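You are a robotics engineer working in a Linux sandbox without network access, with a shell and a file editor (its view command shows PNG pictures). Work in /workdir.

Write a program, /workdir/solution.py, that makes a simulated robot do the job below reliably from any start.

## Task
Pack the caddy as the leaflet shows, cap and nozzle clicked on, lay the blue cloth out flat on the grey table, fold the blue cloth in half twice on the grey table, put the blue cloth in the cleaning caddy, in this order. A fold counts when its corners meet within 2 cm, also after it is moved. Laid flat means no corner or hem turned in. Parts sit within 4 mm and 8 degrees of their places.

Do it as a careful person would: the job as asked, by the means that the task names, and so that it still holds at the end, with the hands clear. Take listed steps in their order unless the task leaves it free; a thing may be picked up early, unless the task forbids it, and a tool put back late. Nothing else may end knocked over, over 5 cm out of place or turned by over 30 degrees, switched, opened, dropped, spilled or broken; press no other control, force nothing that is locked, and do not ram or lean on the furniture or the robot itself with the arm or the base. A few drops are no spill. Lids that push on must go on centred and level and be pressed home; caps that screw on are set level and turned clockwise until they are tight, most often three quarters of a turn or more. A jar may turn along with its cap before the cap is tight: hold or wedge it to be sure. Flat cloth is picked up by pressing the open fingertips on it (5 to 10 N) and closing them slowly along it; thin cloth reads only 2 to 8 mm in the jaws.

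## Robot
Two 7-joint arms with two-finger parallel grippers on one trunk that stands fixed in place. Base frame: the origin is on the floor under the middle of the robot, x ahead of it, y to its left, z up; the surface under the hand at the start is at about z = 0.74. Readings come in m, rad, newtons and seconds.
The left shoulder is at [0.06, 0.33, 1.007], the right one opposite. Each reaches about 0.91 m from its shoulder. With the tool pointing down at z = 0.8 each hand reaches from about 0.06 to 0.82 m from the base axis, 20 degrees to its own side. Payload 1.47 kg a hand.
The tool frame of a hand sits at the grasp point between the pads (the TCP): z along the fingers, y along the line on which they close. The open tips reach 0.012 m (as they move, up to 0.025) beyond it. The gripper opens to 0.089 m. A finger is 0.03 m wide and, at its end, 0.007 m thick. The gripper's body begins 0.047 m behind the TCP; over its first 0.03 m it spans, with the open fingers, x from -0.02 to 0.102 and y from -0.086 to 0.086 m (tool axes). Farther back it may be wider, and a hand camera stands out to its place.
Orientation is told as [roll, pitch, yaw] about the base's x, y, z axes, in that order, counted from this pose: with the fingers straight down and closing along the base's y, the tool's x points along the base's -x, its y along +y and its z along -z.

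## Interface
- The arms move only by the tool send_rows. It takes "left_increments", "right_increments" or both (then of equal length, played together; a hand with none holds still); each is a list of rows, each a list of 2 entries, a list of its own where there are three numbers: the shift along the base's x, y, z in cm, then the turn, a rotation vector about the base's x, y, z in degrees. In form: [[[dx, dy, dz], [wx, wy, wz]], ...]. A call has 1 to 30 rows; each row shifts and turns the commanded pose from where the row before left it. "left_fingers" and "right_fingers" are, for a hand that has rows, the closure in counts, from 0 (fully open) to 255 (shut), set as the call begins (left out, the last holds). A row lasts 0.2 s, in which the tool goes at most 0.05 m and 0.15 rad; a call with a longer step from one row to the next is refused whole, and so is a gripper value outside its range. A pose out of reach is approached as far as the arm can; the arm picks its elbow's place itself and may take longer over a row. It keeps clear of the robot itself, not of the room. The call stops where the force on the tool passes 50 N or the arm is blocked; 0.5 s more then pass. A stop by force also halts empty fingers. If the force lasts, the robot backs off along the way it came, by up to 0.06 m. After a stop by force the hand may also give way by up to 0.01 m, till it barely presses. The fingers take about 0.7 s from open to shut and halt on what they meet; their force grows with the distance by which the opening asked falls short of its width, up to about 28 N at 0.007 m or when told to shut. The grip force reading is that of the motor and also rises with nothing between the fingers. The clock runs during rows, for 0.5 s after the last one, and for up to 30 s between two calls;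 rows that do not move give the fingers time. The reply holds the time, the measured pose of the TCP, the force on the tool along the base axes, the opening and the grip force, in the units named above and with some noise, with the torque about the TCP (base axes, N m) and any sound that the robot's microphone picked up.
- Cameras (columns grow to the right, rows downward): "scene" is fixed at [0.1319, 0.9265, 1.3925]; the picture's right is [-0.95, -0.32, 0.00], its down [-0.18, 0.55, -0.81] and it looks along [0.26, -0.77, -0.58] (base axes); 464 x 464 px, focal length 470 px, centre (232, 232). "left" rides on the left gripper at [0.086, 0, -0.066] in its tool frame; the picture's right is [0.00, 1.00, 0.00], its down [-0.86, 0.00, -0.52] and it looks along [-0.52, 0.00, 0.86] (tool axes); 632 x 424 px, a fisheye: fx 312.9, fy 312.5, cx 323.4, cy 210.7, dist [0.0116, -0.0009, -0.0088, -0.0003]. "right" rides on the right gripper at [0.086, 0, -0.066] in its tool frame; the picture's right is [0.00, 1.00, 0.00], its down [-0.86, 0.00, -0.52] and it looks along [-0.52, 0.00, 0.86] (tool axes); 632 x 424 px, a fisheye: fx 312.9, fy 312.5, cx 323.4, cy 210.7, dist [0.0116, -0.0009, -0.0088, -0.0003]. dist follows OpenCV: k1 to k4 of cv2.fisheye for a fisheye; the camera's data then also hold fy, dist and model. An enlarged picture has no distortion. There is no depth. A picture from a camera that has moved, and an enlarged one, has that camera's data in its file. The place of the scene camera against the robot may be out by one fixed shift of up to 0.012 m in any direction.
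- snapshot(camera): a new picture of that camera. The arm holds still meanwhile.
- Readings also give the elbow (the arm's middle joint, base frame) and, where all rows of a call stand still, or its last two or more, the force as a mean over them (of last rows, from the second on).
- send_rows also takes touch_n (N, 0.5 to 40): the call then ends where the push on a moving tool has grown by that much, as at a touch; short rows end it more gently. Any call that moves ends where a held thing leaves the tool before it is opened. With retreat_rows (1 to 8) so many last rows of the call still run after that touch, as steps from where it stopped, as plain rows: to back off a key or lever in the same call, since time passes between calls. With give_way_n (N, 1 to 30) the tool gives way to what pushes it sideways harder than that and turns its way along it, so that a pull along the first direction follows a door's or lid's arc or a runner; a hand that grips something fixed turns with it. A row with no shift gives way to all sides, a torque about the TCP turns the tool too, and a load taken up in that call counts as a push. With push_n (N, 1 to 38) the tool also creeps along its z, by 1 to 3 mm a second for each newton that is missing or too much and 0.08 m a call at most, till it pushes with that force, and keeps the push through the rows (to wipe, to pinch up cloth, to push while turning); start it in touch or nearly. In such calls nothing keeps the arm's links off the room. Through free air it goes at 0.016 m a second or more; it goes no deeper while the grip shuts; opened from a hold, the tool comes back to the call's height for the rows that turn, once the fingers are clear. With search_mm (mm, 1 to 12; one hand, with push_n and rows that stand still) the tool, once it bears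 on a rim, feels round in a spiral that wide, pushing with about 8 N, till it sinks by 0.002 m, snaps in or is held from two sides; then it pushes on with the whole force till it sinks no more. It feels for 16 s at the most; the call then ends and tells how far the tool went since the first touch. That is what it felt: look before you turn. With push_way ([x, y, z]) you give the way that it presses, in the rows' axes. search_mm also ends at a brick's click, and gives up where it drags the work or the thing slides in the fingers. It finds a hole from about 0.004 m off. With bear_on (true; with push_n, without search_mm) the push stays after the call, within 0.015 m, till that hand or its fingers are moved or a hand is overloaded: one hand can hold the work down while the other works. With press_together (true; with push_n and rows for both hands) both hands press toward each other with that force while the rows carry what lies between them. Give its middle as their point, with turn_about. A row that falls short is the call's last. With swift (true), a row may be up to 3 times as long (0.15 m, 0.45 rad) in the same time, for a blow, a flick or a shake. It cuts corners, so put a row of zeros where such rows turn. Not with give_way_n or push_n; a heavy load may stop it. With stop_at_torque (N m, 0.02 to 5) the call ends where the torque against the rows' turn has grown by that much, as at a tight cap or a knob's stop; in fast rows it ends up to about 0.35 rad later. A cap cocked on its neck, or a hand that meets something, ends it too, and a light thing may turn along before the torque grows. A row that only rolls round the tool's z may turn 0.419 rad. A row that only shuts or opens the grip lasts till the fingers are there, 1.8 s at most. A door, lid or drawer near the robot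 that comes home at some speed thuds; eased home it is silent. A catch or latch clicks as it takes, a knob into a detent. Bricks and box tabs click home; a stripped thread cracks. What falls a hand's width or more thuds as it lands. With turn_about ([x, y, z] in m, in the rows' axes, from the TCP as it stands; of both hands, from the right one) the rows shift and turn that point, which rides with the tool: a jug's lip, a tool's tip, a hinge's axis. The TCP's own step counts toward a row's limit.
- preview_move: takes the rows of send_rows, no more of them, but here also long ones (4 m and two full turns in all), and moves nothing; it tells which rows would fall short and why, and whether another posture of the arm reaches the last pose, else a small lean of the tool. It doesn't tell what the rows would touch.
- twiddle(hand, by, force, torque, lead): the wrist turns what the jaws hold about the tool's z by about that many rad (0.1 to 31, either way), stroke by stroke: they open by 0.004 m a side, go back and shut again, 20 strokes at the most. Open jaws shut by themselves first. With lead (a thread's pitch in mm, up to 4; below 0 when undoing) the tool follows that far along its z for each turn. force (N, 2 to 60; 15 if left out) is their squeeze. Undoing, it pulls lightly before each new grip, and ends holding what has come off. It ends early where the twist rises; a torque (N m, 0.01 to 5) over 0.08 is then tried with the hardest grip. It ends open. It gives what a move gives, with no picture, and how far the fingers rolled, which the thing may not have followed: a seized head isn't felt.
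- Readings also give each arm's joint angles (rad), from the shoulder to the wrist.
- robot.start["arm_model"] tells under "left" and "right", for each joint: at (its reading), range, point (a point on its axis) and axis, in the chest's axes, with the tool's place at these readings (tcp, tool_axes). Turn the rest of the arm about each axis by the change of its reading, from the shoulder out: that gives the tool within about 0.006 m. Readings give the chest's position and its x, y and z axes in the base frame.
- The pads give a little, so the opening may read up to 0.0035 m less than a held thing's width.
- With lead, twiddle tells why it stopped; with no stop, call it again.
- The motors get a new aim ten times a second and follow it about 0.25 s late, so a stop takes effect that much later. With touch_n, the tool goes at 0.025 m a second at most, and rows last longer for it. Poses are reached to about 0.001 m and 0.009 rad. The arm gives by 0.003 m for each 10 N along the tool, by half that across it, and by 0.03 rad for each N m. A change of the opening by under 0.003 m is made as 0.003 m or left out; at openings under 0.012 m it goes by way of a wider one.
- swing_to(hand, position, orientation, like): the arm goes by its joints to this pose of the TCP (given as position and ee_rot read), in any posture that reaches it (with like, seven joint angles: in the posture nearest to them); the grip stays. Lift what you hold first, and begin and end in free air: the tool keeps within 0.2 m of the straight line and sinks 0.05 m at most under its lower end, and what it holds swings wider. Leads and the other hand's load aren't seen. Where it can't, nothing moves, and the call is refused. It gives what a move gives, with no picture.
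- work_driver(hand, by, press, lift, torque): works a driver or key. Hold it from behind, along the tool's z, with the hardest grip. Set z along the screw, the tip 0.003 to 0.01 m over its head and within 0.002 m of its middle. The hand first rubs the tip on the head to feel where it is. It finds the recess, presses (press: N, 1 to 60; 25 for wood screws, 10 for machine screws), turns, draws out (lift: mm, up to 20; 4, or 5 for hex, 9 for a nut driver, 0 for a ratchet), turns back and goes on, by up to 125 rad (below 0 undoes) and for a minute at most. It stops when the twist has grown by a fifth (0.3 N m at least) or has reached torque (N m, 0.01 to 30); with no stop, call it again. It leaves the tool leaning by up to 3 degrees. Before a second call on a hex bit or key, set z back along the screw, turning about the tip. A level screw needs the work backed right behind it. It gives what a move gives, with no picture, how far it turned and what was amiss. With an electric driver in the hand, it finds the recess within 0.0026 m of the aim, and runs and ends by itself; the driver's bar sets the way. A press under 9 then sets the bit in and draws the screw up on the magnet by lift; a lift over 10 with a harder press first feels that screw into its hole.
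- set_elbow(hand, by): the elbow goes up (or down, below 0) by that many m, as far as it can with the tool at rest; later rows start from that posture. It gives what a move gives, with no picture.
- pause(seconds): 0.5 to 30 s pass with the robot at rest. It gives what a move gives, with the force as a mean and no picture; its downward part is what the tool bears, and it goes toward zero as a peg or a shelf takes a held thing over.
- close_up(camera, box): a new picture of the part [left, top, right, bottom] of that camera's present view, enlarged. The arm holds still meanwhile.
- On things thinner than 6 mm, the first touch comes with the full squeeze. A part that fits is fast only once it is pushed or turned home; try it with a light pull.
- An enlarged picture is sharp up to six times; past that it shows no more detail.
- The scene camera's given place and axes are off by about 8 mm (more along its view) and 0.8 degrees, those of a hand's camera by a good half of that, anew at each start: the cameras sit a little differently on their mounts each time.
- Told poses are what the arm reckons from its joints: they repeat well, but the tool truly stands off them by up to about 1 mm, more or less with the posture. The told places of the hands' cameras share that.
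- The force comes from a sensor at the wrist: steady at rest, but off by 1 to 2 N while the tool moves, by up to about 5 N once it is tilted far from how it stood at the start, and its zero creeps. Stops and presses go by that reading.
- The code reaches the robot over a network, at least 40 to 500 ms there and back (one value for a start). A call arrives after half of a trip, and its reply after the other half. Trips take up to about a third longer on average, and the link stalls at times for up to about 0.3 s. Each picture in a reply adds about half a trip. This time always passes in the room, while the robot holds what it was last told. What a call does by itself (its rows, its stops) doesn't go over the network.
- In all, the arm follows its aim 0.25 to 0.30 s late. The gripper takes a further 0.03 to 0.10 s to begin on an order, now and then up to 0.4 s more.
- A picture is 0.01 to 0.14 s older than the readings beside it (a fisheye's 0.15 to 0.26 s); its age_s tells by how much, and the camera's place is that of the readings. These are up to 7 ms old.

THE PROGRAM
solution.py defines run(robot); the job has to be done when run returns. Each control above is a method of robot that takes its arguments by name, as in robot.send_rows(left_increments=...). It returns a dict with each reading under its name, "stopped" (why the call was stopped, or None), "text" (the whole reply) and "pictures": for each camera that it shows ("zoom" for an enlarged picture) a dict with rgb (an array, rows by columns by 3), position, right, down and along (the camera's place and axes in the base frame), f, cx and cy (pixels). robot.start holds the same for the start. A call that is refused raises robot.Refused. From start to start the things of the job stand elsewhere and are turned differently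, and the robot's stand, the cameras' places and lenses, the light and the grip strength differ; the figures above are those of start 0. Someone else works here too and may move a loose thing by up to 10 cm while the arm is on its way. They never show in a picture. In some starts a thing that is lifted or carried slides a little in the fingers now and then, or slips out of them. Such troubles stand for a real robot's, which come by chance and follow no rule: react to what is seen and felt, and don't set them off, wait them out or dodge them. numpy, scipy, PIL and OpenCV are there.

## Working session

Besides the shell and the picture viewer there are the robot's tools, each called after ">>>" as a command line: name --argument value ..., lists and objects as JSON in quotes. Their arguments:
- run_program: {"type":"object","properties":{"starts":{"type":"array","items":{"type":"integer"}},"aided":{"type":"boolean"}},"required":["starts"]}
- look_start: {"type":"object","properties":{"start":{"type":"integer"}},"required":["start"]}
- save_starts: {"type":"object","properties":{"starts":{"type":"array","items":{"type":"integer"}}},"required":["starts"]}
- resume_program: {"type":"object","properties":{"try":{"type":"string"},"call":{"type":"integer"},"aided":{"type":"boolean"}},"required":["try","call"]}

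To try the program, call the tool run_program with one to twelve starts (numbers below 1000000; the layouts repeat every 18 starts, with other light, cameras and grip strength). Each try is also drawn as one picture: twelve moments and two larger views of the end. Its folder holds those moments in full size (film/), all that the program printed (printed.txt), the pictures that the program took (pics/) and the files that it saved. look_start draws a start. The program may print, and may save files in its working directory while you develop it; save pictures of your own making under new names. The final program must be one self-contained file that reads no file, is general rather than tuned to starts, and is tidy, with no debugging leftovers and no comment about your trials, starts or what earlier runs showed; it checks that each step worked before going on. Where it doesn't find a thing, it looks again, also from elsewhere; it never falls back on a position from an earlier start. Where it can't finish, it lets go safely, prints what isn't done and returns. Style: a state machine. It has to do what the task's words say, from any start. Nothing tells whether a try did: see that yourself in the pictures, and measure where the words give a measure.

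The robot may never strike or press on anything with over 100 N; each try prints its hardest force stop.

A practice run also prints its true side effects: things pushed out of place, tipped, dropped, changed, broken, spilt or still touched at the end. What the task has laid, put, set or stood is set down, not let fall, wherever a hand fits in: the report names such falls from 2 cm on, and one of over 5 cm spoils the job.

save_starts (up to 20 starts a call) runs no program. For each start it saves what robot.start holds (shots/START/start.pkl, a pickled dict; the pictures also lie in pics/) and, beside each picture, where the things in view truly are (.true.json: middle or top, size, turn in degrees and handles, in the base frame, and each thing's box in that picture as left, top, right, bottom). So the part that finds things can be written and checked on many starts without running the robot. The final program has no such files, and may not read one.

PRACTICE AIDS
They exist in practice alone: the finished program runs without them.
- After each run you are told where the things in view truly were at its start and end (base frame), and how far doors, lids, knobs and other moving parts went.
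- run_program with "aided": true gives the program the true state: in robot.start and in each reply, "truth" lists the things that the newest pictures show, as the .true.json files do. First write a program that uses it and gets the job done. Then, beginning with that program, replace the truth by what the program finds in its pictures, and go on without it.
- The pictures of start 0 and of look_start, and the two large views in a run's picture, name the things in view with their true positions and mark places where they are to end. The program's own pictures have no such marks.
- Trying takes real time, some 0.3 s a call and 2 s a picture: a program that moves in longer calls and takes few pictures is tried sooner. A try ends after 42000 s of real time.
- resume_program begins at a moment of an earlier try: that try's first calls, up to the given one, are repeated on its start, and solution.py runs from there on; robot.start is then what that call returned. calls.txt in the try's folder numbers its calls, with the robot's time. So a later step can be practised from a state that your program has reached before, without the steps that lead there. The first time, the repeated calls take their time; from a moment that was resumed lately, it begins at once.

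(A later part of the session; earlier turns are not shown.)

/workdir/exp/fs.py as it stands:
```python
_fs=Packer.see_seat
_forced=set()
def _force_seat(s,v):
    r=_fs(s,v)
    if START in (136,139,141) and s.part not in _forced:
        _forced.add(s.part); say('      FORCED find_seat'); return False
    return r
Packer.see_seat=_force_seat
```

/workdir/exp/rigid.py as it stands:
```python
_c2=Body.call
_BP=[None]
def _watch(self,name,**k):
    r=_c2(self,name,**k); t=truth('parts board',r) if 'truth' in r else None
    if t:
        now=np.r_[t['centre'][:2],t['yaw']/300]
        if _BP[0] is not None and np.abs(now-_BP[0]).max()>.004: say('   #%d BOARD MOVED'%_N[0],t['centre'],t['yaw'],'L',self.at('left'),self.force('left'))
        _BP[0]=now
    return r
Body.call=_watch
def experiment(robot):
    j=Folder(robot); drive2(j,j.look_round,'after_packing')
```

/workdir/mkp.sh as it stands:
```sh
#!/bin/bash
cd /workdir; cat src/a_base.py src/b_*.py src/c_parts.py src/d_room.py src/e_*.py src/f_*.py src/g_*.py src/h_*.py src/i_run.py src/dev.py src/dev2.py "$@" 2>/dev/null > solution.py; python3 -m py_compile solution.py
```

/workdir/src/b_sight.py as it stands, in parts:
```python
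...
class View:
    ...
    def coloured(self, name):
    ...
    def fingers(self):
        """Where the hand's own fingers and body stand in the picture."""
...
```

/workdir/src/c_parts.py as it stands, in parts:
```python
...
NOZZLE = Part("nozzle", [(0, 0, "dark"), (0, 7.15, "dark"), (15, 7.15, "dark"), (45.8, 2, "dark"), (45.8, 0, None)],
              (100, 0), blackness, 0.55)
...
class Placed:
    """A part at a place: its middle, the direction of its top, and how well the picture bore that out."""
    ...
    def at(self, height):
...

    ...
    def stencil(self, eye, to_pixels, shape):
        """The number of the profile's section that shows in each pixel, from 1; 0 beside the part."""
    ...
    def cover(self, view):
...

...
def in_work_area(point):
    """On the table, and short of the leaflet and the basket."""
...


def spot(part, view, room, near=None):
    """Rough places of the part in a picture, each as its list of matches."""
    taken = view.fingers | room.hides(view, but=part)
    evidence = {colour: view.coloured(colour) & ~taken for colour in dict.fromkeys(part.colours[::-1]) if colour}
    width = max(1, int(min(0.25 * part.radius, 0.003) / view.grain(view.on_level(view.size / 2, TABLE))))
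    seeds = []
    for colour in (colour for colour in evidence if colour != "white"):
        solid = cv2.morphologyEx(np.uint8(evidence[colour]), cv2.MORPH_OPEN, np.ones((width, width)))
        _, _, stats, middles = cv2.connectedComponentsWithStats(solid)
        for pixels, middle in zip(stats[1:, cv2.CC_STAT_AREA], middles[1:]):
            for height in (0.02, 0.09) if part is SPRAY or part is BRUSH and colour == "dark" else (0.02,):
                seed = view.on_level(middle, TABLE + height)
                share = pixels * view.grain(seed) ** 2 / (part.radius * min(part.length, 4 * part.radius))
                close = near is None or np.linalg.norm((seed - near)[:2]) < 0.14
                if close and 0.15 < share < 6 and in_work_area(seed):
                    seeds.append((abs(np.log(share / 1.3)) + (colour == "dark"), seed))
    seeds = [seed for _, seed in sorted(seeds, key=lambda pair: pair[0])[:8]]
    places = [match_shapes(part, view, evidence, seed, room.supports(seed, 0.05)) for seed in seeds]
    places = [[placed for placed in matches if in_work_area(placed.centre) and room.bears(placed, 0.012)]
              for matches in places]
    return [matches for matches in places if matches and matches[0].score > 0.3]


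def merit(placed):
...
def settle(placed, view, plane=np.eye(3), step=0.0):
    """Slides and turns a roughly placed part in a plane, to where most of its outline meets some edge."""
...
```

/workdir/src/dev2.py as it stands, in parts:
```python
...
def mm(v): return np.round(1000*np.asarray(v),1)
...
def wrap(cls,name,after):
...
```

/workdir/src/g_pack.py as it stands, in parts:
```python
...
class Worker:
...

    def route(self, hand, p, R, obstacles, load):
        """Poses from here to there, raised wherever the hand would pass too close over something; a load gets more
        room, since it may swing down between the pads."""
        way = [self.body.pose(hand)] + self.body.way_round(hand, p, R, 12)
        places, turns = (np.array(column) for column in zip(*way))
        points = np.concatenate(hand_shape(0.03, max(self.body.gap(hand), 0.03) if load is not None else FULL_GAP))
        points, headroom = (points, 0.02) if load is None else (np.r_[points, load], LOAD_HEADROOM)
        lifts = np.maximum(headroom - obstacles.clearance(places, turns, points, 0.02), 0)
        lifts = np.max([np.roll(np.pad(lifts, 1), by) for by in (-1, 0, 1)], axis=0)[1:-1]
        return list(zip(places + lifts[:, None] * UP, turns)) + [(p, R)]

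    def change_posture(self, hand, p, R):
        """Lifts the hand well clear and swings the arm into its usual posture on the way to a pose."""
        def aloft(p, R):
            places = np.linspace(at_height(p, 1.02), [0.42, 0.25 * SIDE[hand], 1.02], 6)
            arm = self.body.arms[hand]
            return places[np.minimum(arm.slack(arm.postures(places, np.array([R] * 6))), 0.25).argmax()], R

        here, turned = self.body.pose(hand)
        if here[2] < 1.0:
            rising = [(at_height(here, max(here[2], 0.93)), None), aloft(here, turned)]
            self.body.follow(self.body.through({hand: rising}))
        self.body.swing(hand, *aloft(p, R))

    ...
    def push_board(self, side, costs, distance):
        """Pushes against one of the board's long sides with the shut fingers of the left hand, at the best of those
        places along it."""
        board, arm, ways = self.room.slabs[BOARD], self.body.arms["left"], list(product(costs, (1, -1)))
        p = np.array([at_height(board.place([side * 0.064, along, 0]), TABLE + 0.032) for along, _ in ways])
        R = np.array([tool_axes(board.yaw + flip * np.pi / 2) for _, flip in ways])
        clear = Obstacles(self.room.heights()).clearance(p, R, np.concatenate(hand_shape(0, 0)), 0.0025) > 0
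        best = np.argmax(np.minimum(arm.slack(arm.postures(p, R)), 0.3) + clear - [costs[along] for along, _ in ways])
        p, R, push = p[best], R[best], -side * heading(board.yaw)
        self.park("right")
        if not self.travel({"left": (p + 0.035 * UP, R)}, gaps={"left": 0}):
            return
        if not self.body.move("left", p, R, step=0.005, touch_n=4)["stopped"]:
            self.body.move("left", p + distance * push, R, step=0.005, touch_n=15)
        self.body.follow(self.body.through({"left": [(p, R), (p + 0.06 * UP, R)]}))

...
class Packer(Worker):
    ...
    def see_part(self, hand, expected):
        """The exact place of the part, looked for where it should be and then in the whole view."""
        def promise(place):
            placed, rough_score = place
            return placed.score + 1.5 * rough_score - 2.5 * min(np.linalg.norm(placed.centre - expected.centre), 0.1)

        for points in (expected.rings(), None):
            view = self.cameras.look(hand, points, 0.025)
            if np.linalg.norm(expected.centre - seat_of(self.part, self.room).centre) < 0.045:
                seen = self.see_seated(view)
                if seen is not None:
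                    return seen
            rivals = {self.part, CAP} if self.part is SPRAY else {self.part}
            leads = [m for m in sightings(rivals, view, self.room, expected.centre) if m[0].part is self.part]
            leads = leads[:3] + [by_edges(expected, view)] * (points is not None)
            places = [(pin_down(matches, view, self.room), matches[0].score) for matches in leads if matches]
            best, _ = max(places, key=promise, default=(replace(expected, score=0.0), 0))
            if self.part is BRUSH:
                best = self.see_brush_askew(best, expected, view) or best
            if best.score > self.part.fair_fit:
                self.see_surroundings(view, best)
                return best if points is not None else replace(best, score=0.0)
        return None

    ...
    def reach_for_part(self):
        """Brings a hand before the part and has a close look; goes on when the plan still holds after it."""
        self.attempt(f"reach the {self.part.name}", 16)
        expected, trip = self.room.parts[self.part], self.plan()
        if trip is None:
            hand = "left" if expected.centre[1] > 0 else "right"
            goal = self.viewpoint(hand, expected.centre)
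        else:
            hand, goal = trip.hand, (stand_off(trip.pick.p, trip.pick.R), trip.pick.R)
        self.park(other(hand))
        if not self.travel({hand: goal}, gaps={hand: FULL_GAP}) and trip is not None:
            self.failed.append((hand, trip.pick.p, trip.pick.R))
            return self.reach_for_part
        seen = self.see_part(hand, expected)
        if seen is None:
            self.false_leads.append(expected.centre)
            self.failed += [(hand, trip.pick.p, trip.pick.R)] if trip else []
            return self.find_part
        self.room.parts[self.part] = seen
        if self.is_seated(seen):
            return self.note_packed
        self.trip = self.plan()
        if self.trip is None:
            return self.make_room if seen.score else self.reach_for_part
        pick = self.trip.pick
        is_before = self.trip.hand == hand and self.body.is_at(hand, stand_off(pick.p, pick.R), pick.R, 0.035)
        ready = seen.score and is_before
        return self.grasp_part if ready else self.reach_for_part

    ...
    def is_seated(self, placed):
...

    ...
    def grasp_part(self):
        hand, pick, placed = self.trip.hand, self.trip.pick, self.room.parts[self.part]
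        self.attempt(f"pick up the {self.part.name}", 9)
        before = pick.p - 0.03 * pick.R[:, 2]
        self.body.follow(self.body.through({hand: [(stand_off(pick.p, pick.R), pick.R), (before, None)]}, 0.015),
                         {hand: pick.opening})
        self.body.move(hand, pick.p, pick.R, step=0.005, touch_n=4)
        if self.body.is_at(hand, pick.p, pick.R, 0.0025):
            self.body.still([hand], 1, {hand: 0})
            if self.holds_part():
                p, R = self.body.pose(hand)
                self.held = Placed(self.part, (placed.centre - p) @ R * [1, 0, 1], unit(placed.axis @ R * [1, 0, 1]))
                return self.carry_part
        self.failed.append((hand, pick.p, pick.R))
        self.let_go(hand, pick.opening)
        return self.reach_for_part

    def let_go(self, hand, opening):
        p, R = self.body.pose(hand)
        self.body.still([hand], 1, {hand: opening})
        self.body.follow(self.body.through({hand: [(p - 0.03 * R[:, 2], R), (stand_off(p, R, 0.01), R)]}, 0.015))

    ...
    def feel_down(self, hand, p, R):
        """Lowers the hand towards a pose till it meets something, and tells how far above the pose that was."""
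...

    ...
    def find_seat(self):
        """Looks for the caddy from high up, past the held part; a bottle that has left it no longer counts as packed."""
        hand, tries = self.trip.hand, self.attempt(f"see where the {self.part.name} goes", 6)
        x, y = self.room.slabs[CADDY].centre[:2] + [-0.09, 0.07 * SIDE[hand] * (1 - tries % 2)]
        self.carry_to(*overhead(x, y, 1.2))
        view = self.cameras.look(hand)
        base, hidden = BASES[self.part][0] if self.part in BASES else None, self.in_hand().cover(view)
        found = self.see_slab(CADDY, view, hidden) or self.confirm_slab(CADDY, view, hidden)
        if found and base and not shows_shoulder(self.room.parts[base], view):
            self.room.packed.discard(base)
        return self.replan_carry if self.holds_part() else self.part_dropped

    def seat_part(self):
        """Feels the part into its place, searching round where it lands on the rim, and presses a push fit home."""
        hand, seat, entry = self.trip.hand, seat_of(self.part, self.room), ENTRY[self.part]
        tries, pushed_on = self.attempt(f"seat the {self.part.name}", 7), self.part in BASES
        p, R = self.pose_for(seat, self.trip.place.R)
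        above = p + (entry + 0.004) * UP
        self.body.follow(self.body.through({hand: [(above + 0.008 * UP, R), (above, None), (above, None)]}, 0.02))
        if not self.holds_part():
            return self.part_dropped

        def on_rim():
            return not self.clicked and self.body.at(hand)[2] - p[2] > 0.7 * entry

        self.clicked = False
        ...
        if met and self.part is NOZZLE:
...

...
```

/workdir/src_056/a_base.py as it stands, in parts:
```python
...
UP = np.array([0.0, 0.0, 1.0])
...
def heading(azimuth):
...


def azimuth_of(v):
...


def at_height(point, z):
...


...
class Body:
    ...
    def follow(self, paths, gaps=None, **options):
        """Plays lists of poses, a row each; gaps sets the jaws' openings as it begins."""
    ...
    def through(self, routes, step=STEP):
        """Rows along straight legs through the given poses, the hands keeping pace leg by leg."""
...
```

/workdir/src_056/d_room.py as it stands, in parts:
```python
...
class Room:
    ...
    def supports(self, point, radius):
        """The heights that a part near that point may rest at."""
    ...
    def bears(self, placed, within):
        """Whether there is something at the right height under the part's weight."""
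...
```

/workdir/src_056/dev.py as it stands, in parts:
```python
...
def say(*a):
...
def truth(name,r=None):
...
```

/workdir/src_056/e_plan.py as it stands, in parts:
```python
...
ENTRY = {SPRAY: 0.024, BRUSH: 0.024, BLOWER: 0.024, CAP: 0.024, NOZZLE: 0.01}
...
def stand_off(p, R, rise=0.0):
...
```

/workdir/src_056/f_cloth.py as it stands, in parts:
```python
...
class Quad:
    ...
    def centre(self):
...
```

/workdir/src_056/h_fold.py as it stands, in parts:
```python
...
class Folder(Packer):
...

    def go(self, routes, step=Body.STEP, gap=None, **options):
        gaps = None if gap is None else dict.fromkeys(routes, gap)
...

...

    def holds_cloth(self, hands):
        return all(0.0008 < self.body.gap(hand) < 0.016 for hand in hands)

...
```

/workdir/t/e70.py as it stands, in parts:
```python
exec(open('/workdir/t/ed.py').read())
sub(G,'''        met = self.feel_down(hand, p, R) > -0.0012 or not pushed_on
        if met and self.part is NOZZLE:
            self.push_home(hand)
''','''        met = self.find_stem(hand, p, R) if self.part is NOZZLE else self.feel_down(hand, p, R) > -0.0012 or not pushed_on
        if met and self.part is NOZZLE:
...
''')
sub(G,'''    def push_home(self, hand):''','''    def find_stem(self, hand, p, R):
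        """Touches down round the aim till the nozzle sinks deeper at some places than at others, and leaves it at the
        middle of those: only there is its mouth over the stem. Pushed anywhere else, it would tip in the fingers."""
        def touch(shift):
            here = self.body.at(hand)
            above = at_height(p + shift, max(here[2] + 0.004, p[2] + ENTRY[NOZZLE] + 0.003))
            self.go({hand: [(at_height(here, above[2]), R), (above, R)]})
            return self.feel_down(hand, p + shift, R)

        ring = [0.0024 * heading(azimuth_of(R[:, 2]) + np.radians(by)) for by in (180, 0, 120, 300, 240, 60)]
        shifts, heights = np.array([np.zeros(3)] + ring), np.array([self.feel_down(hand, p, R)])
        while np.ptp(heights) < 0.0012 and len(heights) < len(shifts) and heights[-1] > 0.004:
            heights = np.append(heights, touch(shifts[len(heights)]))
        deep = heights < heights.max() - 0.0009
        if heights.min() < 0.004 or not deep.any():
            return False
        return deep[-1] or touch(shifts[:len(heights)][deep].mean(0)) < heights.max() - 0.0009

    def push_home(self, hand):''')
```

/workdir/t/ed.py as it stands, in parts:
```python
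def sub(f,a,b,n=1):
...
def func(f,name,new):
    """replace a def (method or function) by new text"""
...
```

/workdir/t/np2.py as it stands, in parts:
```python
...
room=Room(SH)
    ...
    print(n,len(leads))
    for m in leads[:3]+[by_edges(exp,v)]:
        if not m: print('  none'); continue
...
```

View /workdir/v/a.png

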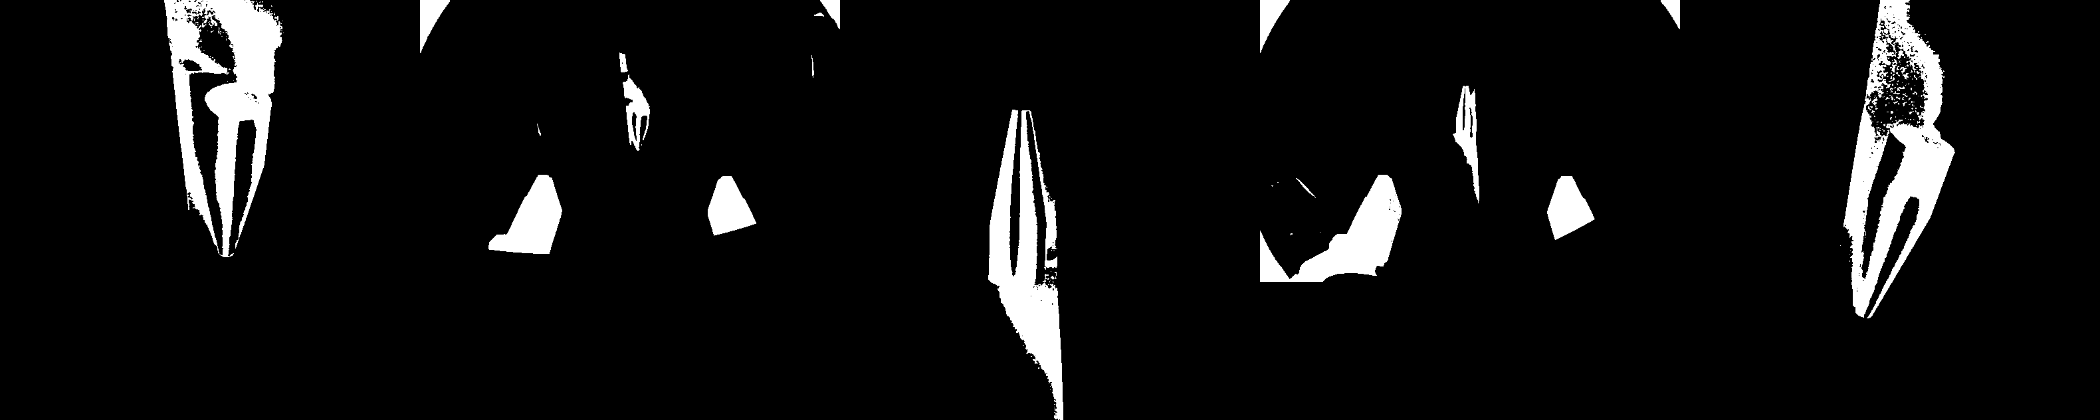

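```bash
cd /workdir && cp -r src src_060 && cat > t/e71.py <<'E'
exec(open('/workdir/t/ed.py').read())
func(C,'by_edges','''
def by_edges(expected, view, room):
    """Rough matches close to where the part is expected, found by its edges where light or shadow blurs its colours."""
    colour, rise = expected.part.colours[2], expected.part.rise(expected.axis)
    own = np.array([False] + [section == colour for section in expected.part.colours])
    axes = (expected.axis, expected.axis * [-1, -1, 1]) if abs(expected.axis[2]) < 0.5 else (expected.axis,)
    others = [at_height(expected.centre, support + rise) for support in room.supports(expected.centre, 0.012)]
    centres = [expected.centre] + [centre for centre in others if abs(centre[2] - expected.centre[2]) > 0.012]
    matches = [settle(Placed(expected.part, *place, 0.45), view, step=0.0015) for place in product(centres, axes)]
    covers = [own[placed.stencil(view.origin, view.pixels, view.rgb.shape[:2])] for placed in matches]
    return [placed for placed, cover in zip(matches, covers) if view.coloured(colour)[cover].sum() > 0.35 * cover.sum()]
''')
sub(G,'by_edges(expected, view)]','by_edges(expected, view, self.room)]')
sub(C,'''    places = [[placed for placed in matches if in_work_area(placed.centre) and room.bears(placed, 0.012)]
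              for matches in places]
''','''    places = [[placed for placed in matches if in_work_area(placed.centre) and room.bears(placed, 0.012)]
              for matches in places]
    for matches in places:
        matches[:3] = sorted(matches[:3], key=lambda placed: -placed.score - 0.05 * room.bears(placed, 0.004))
''')
sub(G,'''        self.room.parts[self.part] = seen
        if self.is_seated(seen):''','''        self.room.parts[self.part] = seen
        if seen.score:
            self.false_leads = [lead for lead in self.false_leads if np.linalg.norm((lead - seen.centre)[:2]) > 0.02]
        if self.is_seated(seen):''')
# go/shift belong to every stage
s=open(H).read()
i=s.index('    def go(self, routes'); j=s.index('    def holds_cloth')
block=s[i:j]; open(H,'w').write(s[:i]+s[j:])
sub(G,'    def route(self, hand, p, R, obstacles, load):',block+'    def route(self, hand, p, R, obstacles, load):')
sub(G,'self.body.follow(self.body.through({hand: rising}))','self.go({hand: rising})')
sub(G,'self.body.follow(self.body.through({"left": [(p, R), (p + 0.06 * UP, R)]}))','self.go({"left": [(p, R), (p + 0.06 * UP, R)]})')
sub(G,'''        self.body.follow(self.body.through({hand: [(stand_off(pick.p, pick.R), pick.R), (before, None)]}, 0.015),
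                         {hand: pick.opening})
''','''        self.go({hand: [(stand_off(pick.p, pick.R), pick.R), (before, None)]}, 0.015, pick.opening)
''')
sub(G,'self.body.follow(self.body.through({hand: [(p - 0.03 * R[:, 2], R), (stand_off(p, R, 0.01), R)]}, 0.015))','self.go({hand: [(p - 0.03 * R[:, 2], R), (stand_off(p, R, 0.01), R)]}, 0.015)')
sub(G,'self.body.follow(self.body.through({hand: [(above + 0.008 * UP, R), (above, None), (above, None)]}, 0.02))','self.go({hand: [(above + 0.008 * UP, R), (above, None), (above, None)]}, 0.02)')
sub(G,'"""Looks for the caddy from high up, past the held part; a bottle that has left it no longer counts as packed."""','"""Looks for the caddy from high up, past the held part; a bottle that has left it is no longer packed."""')
sub(G,'''        met = self.feel_down(hand, p, R) > -0.0012 or not pushed_on
        if met and self.part is NOZZLE:
            self.push_home(hand)
''','''        if self.part is NOZZLE:
            met = self.find_stem(hand, p, R)
        else:
            met = self.feel_down(hand, p, R) > -0.0012 or not pushed_on
        if met and self.part is NOZZLE:
            self.push_home(hand)
''')
sub(G,'''    def push_home(self, hand):''','''    def find_stem(self, hand, p, R):
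        """Touches down round the aim till the nozzle sinks deeper at some places than at others, and leaves it at the
        middle of those: only there is its mouth over the stem. Pushed anywhere else, it would tip in the fingers."""
        def touch(shift):
            here = self.body.at(hand)
            above = at_height(p + shift, max(here[2] + 0.004, p[2] + ENTRY[NOZZLE] + 0.003))
            self.go({hand: [(at_height(here, above[2]), R), (above, R)]})
            return self.feel_down(hand, p + shift, R)

        ring = [0.0024 * heading(azimuth_of(R[:, 2]) + np.radians(by)) for by in (180, 0, 120, 300, 240, 60)]
        shifts, heights = np.array([np.zeros(3)] + ring), np.array([self.feel_down(hand, p, R)])
        while np.ptp(heights) < 0.0012 and len(heights) < len(shifts) and heights[-1] > 0.004:
            heights = np.append(heights, touch(shifts[len(heights)]))
        deep = heights < heights.max() - 0.0009
        if heights.min() < 0.004 or not deep.any():
            return False
        return deep[-1] or touch(shifts[:len(heights)][deep].mean(0)) < heights.max() - 0.0009

    def push_home(self, hand):''')
E
python3 t/e71.py && sed -i 's/by_edges(exp,v)/by_edges(exp,v,room)/' t/np2.py && python3 t/np2.py | cut -c1-200; cat src/dev.py src/dev2.py; cat t/nz4.py | head -40
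```

```text
[0.424 0.266 0.746]
101 [(np.float64(0.74), [0.425, 0.2664, 0.7459], 165), (np.float64(0.75), [0.4233, 0.2706, 0.7639], 165), (np.float64(0.52), [0.428, 0.2664, 0.7459], -15)]
101 [(np.float64(0.37), [0.5088, 0.0135, 0.7459], -120), (np.float64(0.36), [0.5055, 0.0175, 0.7559], -120), (np.float64(0.35), [0.5062, 0.0097, 0.7459], -135)]
106 [(np.float64(0.75), [0.4227, 0.268, 0.7459], 165), (np.float64(0.75), [0.4239, 0.2707, 0.7639], 165), (np.float64(0.55), [0.4227, 0.268, 0.7459], 150)]
106 [(np.float64(0.36), [0.5068, 0.0115, 0.7459], -120), (np.float64(0.36), [0.5076, 0.0039, 0.7459], -105), (np.float64(0.35), [0.5162, 0.0209, 0.7459], 45)]
112 [(np.float64(0.75), [0.4231, 0.2681, 0.7459], 165), (np.float64(0.74), [0.4229, 0.2709, 0.7639], 165), (np.float64(0.52), [0.4231, 0.2681, 0.7459], 150)]
112 [(np.float64(0.37), [0.5082, 0.0118, 0.7459], -120), (np.float64(0.36), [0.5047, 0.0177, 0.7559], -120), (np.float64(0.35), [0.5082, 0.0118, 0.7459], -135)]
103 1
   [(np.float64(0.38), [0.4545, 0.2519, 0.7459], -15), (np.float64(0.34), [0.442, 0.2564, 0.7459], 165)] -> 0.34 [0.45   0.2566 0.7459] -18
   [(np.float64(0.45), [0.4235, 0.2679, 0.7459], 163), (np.float64(0.45), [0.434, 0.2604, 0.7459], -29)] -> 0.93 [0.423  0.2654 0.7459] 162
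104 1
   [(np.float64(0.54), [0.4715, 0.2613, 0.7639], 0), (np.float64(0.47), [0.4664, 0.2631, 0.7459], 0)] -> 0.23 [0.4657 0.2607 0.7459] -3
   [(np.float64(0.45), [0.4265, 0.2709, 0.7459], 160), (np.float64(0.45), [0.4325, 0.2619, 0.7459], -29)] -> 0.63 [0.4228 0.2664 0.7459] 163
109 1
   [(np.float64(0.6), [0.4633, 0.2621, 0.7459], 0), (np.float64(0.5), [0.4528, 0.2602, 0.7629], 0)] -> 0.28 [0.4676 0.2631 0.7459] 3
   [(np.float64(0.45), [0.425, 0.2664, 0.7459], 160), (np.float64(0.45), [0.4325, 0.2664, 0.7459], -11)] -> 1.0 [0.4241 0.2657 0.746 ] 162
110 1
   [(np.float64(0.61), [0.4559, 0.2596, 0.7639], 0), (np.float64(0.51), [0.4695, 0.2611, 0.7459], 0)] -> 0.43 [0.4717 0.2661 0.7459] 2
   [(np.float64(0.45), [0.4235, 0.2664, 0.7459], 160), (np.float64(0.45), [0.4385, 0.2709, 0.7459], -7)] -> 0.81 [0.4236 0.2655 0.7459] 162
114 1
   [(np.float64(0.44), [0.4261, 0.2674, 0.7639], 165), (np.float64(0.34), [0.4215, 0.2673, 0.7459], 165)] -> 0.96 [0.4227 0.2654 0.7459] 162
   [(np.float64(0.45), [0.4235, 0.2649, 0.7459], 165), (np.float64(0.45), [0.428, 0.2694, 0.7459], -25)] -> 0.96 [0.4227 0.2654 0.7459] 162

# ---- dev helpers
import time, pickle, traceback
np.set_printoptions(precision=4,suppress=True,linewidth=220)
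_LOG=open('log.txt','w'); _T0=time.time(); _N=[0]; _CALLS=[]; _LAST=[None]
def say(*a):
    print(*a,file=_LOG); _LOG.flush()
_call=Body.call
def _logged(self,name,**k):
    r=_call(self,name,**k); _N[0]+=1; _LAST[0]=r
    _CALLS.append((_N[0],name,k,{a:b for a,b in r.items() if a not in('pictures',)},None))
    if r.get('stopped'): say('   #%d %s STOP %s'%(_N[0],name,r['stopped'][:110]))
    extra=[l for l in r['text'].split('\n') if not l.startswith(('left_','right_','chest','time_s','left joints','right joints','taken')) and 'of its own' not in l and 'stops so far' not in l and l[:40]!=(r.get('stopped') or '')[:40] and l.strip()]
    if extra: say('   #%d %s TEXT %s'%(_N[0],name,' | '.join(extra)[:300]))
    return r
Body.call=_logged
def show(b,tag,hands=HANDS):
    r=b.reading
    say('#%d t=%.1f real=%.0f %s'%(_N[0],r['time_s'],time.time()-_T0,tag),*['| %s %s F%s gap %.4f gf %.0f'%(h[0],r[h+'_position'],r[h+'_force'],r[h+'_finger_gap'],r[h+'_grip_force']) for h in hands])
def truth(name,r=None):
    for t in (r or _LAST[0]).get('truth',[]):
        if t['name']==name and 'centre' in t: return t
def zoom(b,cam,point,half):
    v=View(b.robot.start['pictures'][cam]); u=v.pixels(point)
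    if cam!='scene':
        p0,R0=np.array(b.robot.start[cam+'_position']),Rotation.from_euler('xyz',b.robot.start[cam+'_ee_rot']).as_matrix()@TOOL_DOWN
        p,R=b.pose(cam); u=v.pixels(p0+R0@R.T@(np.asarray(point)-p))
    H,W=v.rgb.shape[:2]; u=np.clip(u,half,[W-half,H-half])
    return b.call('close_up',camera=cam,box=[int(u[0]-half),int(u[1]-half),int(u[0]+half),int(u[1]+half)])
def dump(): pickle.dump(_CALLS,open('calls.pkl','wb'))
import os
START=int(os.getcwd().split('start')[-1].split('_')[0])
def layout(robot):
    c=truth('blue cloth',robot.start)['centre']
    C=[[0.446,-0.007],[0.441,0.025],[0.444,-0.023],[0.359,-0.024],[0.41,0.029],[0.45,0.09],[0.413,-0.066],[0.484,-0.026],[0.444,-0.012],[0.418,0.067],[0.441,0.042],[0.369,-0.01],[0.493,-0.031],[0.392,-0.056],[0.391,0.142],[0.462,0.008],[0.454,-0.088],[0.444,-0.077]]
    return int(np.argmin(np.linalg.norm(np.array(C)-c[:2],axis=1)))
def run(robot):
    try: experiment(robot)
    except Exception: say(traceback.format_exc()); print(traceback.format_exc()[-300:])
    dump()

# ---- dev wrappers
TN={SPRAY:'screen spray',BLOWER:'air blower',CAP:'spray cap',NOZZLE:'blower nozzle',BRUSH:'keyboard brush'}
def mm(v): return np.round(1000*np.asarray(v),1)
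def err(p):
    t=truth(TN[p.part]) if p is not None else None
    if p is None: return 'None'
    return '%s s%.2f %s t%.1f'%(p.part.name,p.score,p.centre,np.degrees(p.tilt))+(' ERR%s T%d'%(mm(p.centre-t['centre']),t['tilt']) if t else '')
_VIEWS=[]
def wrap(cls,name,after):
    f=getattr(cls,name)
    def g(self,*a,**k):
        r=f(self,*a,**k); after(self,r,*a,**k); return r
    g.__name__=name; setattr(cls,name,g)
def hold(h): return 'az%d ln%d c%.2f o%d'%(np.degrees(azimuth_of(np.cross(UP,h.R[:,1])))%360,np.degrees(np.arctan2(h.R[2,0],-h.R[2,2])),h.cost,1000*h.opening)
def trip(t): return 'NO PLAN' if t is None else '%s g%d/%d %.2f: %s > %s'%(t.hand,np.degrees(t.grip.slant),1000*t.grip.height,t.cost,hold(t.pick),hold(t.place))+(' FINAL' if t.final else ' @%.2f,%.2f'%tuple(t.target.centre[:2]))
wrap(Packer,'plan',lambda s,r:say('      plan',trip(r)))
wrap(Packer,'see_part',lambda s,r,*a:say('      see',err(r)))
_sh=Packer.see_held
def _see_held(s,v):
    n=s.in_hand(); r=_sh(s,v); say('      held nominal',err(n),'| fit',err(r),'d_tool',mm((r.centre-n.centre)@v.tool[1]),'dang %.1f'%np.degrees(angle(r.axis,n.axis))); return r
Packer.see_held=_see_held
wrap(Packer,'press',lambda s,r,h,f,*a,**k:say('      press',f,k,'z %.4f'%s.body.at(h)[2],'F',s.body.force(h),'gap %.1f'%(1000*s.body.gap(h)),s.clicked,(truth(TN[s.part]) or {}).get('centre')))
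wrap(Worker,'change_posture',lambda s,r,h,*a:say('      change_posture',h,s.body.at(h),s.body.joints(h)))
def _seat(s,r,v):
    t=truth('cleaning caddy'); l=s.room.slabs[CADDY]; line='      seat %s caddy s%.2f'%(r,l.score)
    if t and s.part in HOLES: line+=' hole ERR%s'%mm(l.place([*HOLES[s.part][:2],0])-Laid(CADDY,at_height(t['centre'],.769),np.radians(t['yaw'])).place([*HOLES[s.part][:2],0]))
    if s.part in BASES: line+=' base '+err(s.room.parts[BASES[s.part][0]])
    say(line)
wrap(Packer,'see_seat',_seat)
wrap(Packer,'feel_down',lambda s,r,h,*a:say('      down %.1f'%(1000*r),'F',s.body.force(h)))
wrap(Packer,'is_seated',lambda s,r,p:say('      seated',r,err(p),'off',mm(p.centre-seat_of(p.part,s.room).centre)) if np.linalg.norm(p.centre-seat_of(p.part,s.room).centre)<.05 else None)
wrap(Worker,'see_slab',lambda s,r,slab,v,*a:say('      slab',slab.colour,r,*([s.room.slabs[slab].centre,round(np.degrees(s.room.slabs[slab].yaw)),'%.2f'%s.room.slabs[slab].score] if r else [])))
wrap(Worker,'see_parts',lambda s,r,v:say('      parts',' | '.join(err(p) for k,p in s.room.parts.items() if k not in s.room.packed)))
wrap(Cameras,'calibrate',lambda s,r,h:say('      calib',h,mm(s.mounts[h][:3]),np.degrees(s.mounts[h][3:]).round(2),s.greys[h]))
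def _travel(s,r,goals,*a,**k):
    for h,(p,R) in goals.items():
        if not r: say('      NOT ARRIVED',h,mm(s.body.at(h)-p),'q',s.body.joints(h),'want',s.body.arms[h].posture(p,R))
wrap(Worker,'travel',_travel)
def _look(s,v,h,*a,**k): _VIEWS.append((_N[0],h,v.tool,v.gap,s.mounts[h],s.greys[h],_LAST[0].get('truth')))
wrap(Cameras,'look',_look)
LIMIT=[480,70,4]
def drive(job,state):
    try:
        while state:
            h=job.trip.hand if getattr(job,'trip',None) else 'left'; b=job.body
            say('#%d t=%.1f real=%.0f %s %s | %s %s gap %.1f'%(_N[0],b.reading['time_s'],time.time()-_T0,state.__name__.upper(),getattr(job.part,'name',''),h[0],b.at(h),1000*b.gap(h)))
            if b.reading['time_s']>LIMIT[0] or sum(job.attempts.values())>LIMIT[1] or any(v>LIMIT[2] for k,v in job.attempts.items() if k.startswith('find')): raise GiveUp('dev limit %s'%dict(job.attempts))
            state=state()
    except GiveUp as e: say('GIVEUP',e); print('GIVEUP',e)
    finally: pickle.dump(_VIEWS,open('views.pkl','wb'))
import glob,re,numpy as np,sys,pickle
from scipy.spatial.transform import Rotation
np.set_printoptions(precision=1,suppress=True)
rows=[]
for d in sorted(glob.glob('runs/04[5-9]*')+glob.glob('runs/0[5-9]*')):
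    try: C=pickle.load(open(d+'/calls.pkl','rb')); log=open(d+'/log.txt').read()
    except Exception: continue
    if len(sys.argv)>1 and not re.search(sys.argv[1],d): continue
    m=re.search(r'#(\d+) t=\S+ real=\d+ SEAT_PART nozzle \| (.)',log)
    if not m: continue
    a=int(m[1]); h={'l':'left','r':'right'}[m[2]]; grip=re.findall(r'plan \w+ (g\S+)',log[:m.start()])[-1]
    def st(i):
        r=C[i][3]; T={t['name']:t for t in r.get('truth',[]) if 'centre' in t}
        R=Rotation.from_euler('xyz',r[h+'_ee_rot']).as_matrix()@np.diag([-1,1,-1.]); f=R[:,2]*[1,1,0]; f/=np.linalg.norm(f); B=np.array([f,np.cross([0,0,1],f),[0,0,1]])
        return 1000*B@(np.array(T['blower nozzle']['centre'])-T['air blower']['centre']),T['blower nozzle']['tilt'],1000*B@r[h+'_position'],B@r[h+'_force'],'click' in r['text'] or 'snap' in r['text']
    try: s0,s1,s2=st(a),st(a+1),st(a+2)
    except Exception as e: continue
    rows.append((s0[0][0],d[5:].replace('start',''),h[0],grip,s0[0][:2],s0[1],s1[0],s1[1],'tcp',(s2[2]-s0[2]),'F',s2[3],s2[0][:2],s2[1],'CLICK' if s2[4] else ''))
for r in sorted(rows,key=lambda r:r[0]): print(*r[1:])
```

```bash
cd /workdir && cat > exp/nz5.py <<'E'
def _stem(s,r,h,p,R):
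    t,b=truth('blower nozzle'),truth('air blower')
    say('      STEM',r,*(['off',mm(np.array(t['centre'])-b['centre']),'tilt',t['tilt']] if t and b else []))
wrap(Packer,'find_stem',_stem)
E
./mkp.sh exp/c1.py exp/rigid.py exp/fs.py exp/nz5.py
```

```text
(no output)
```

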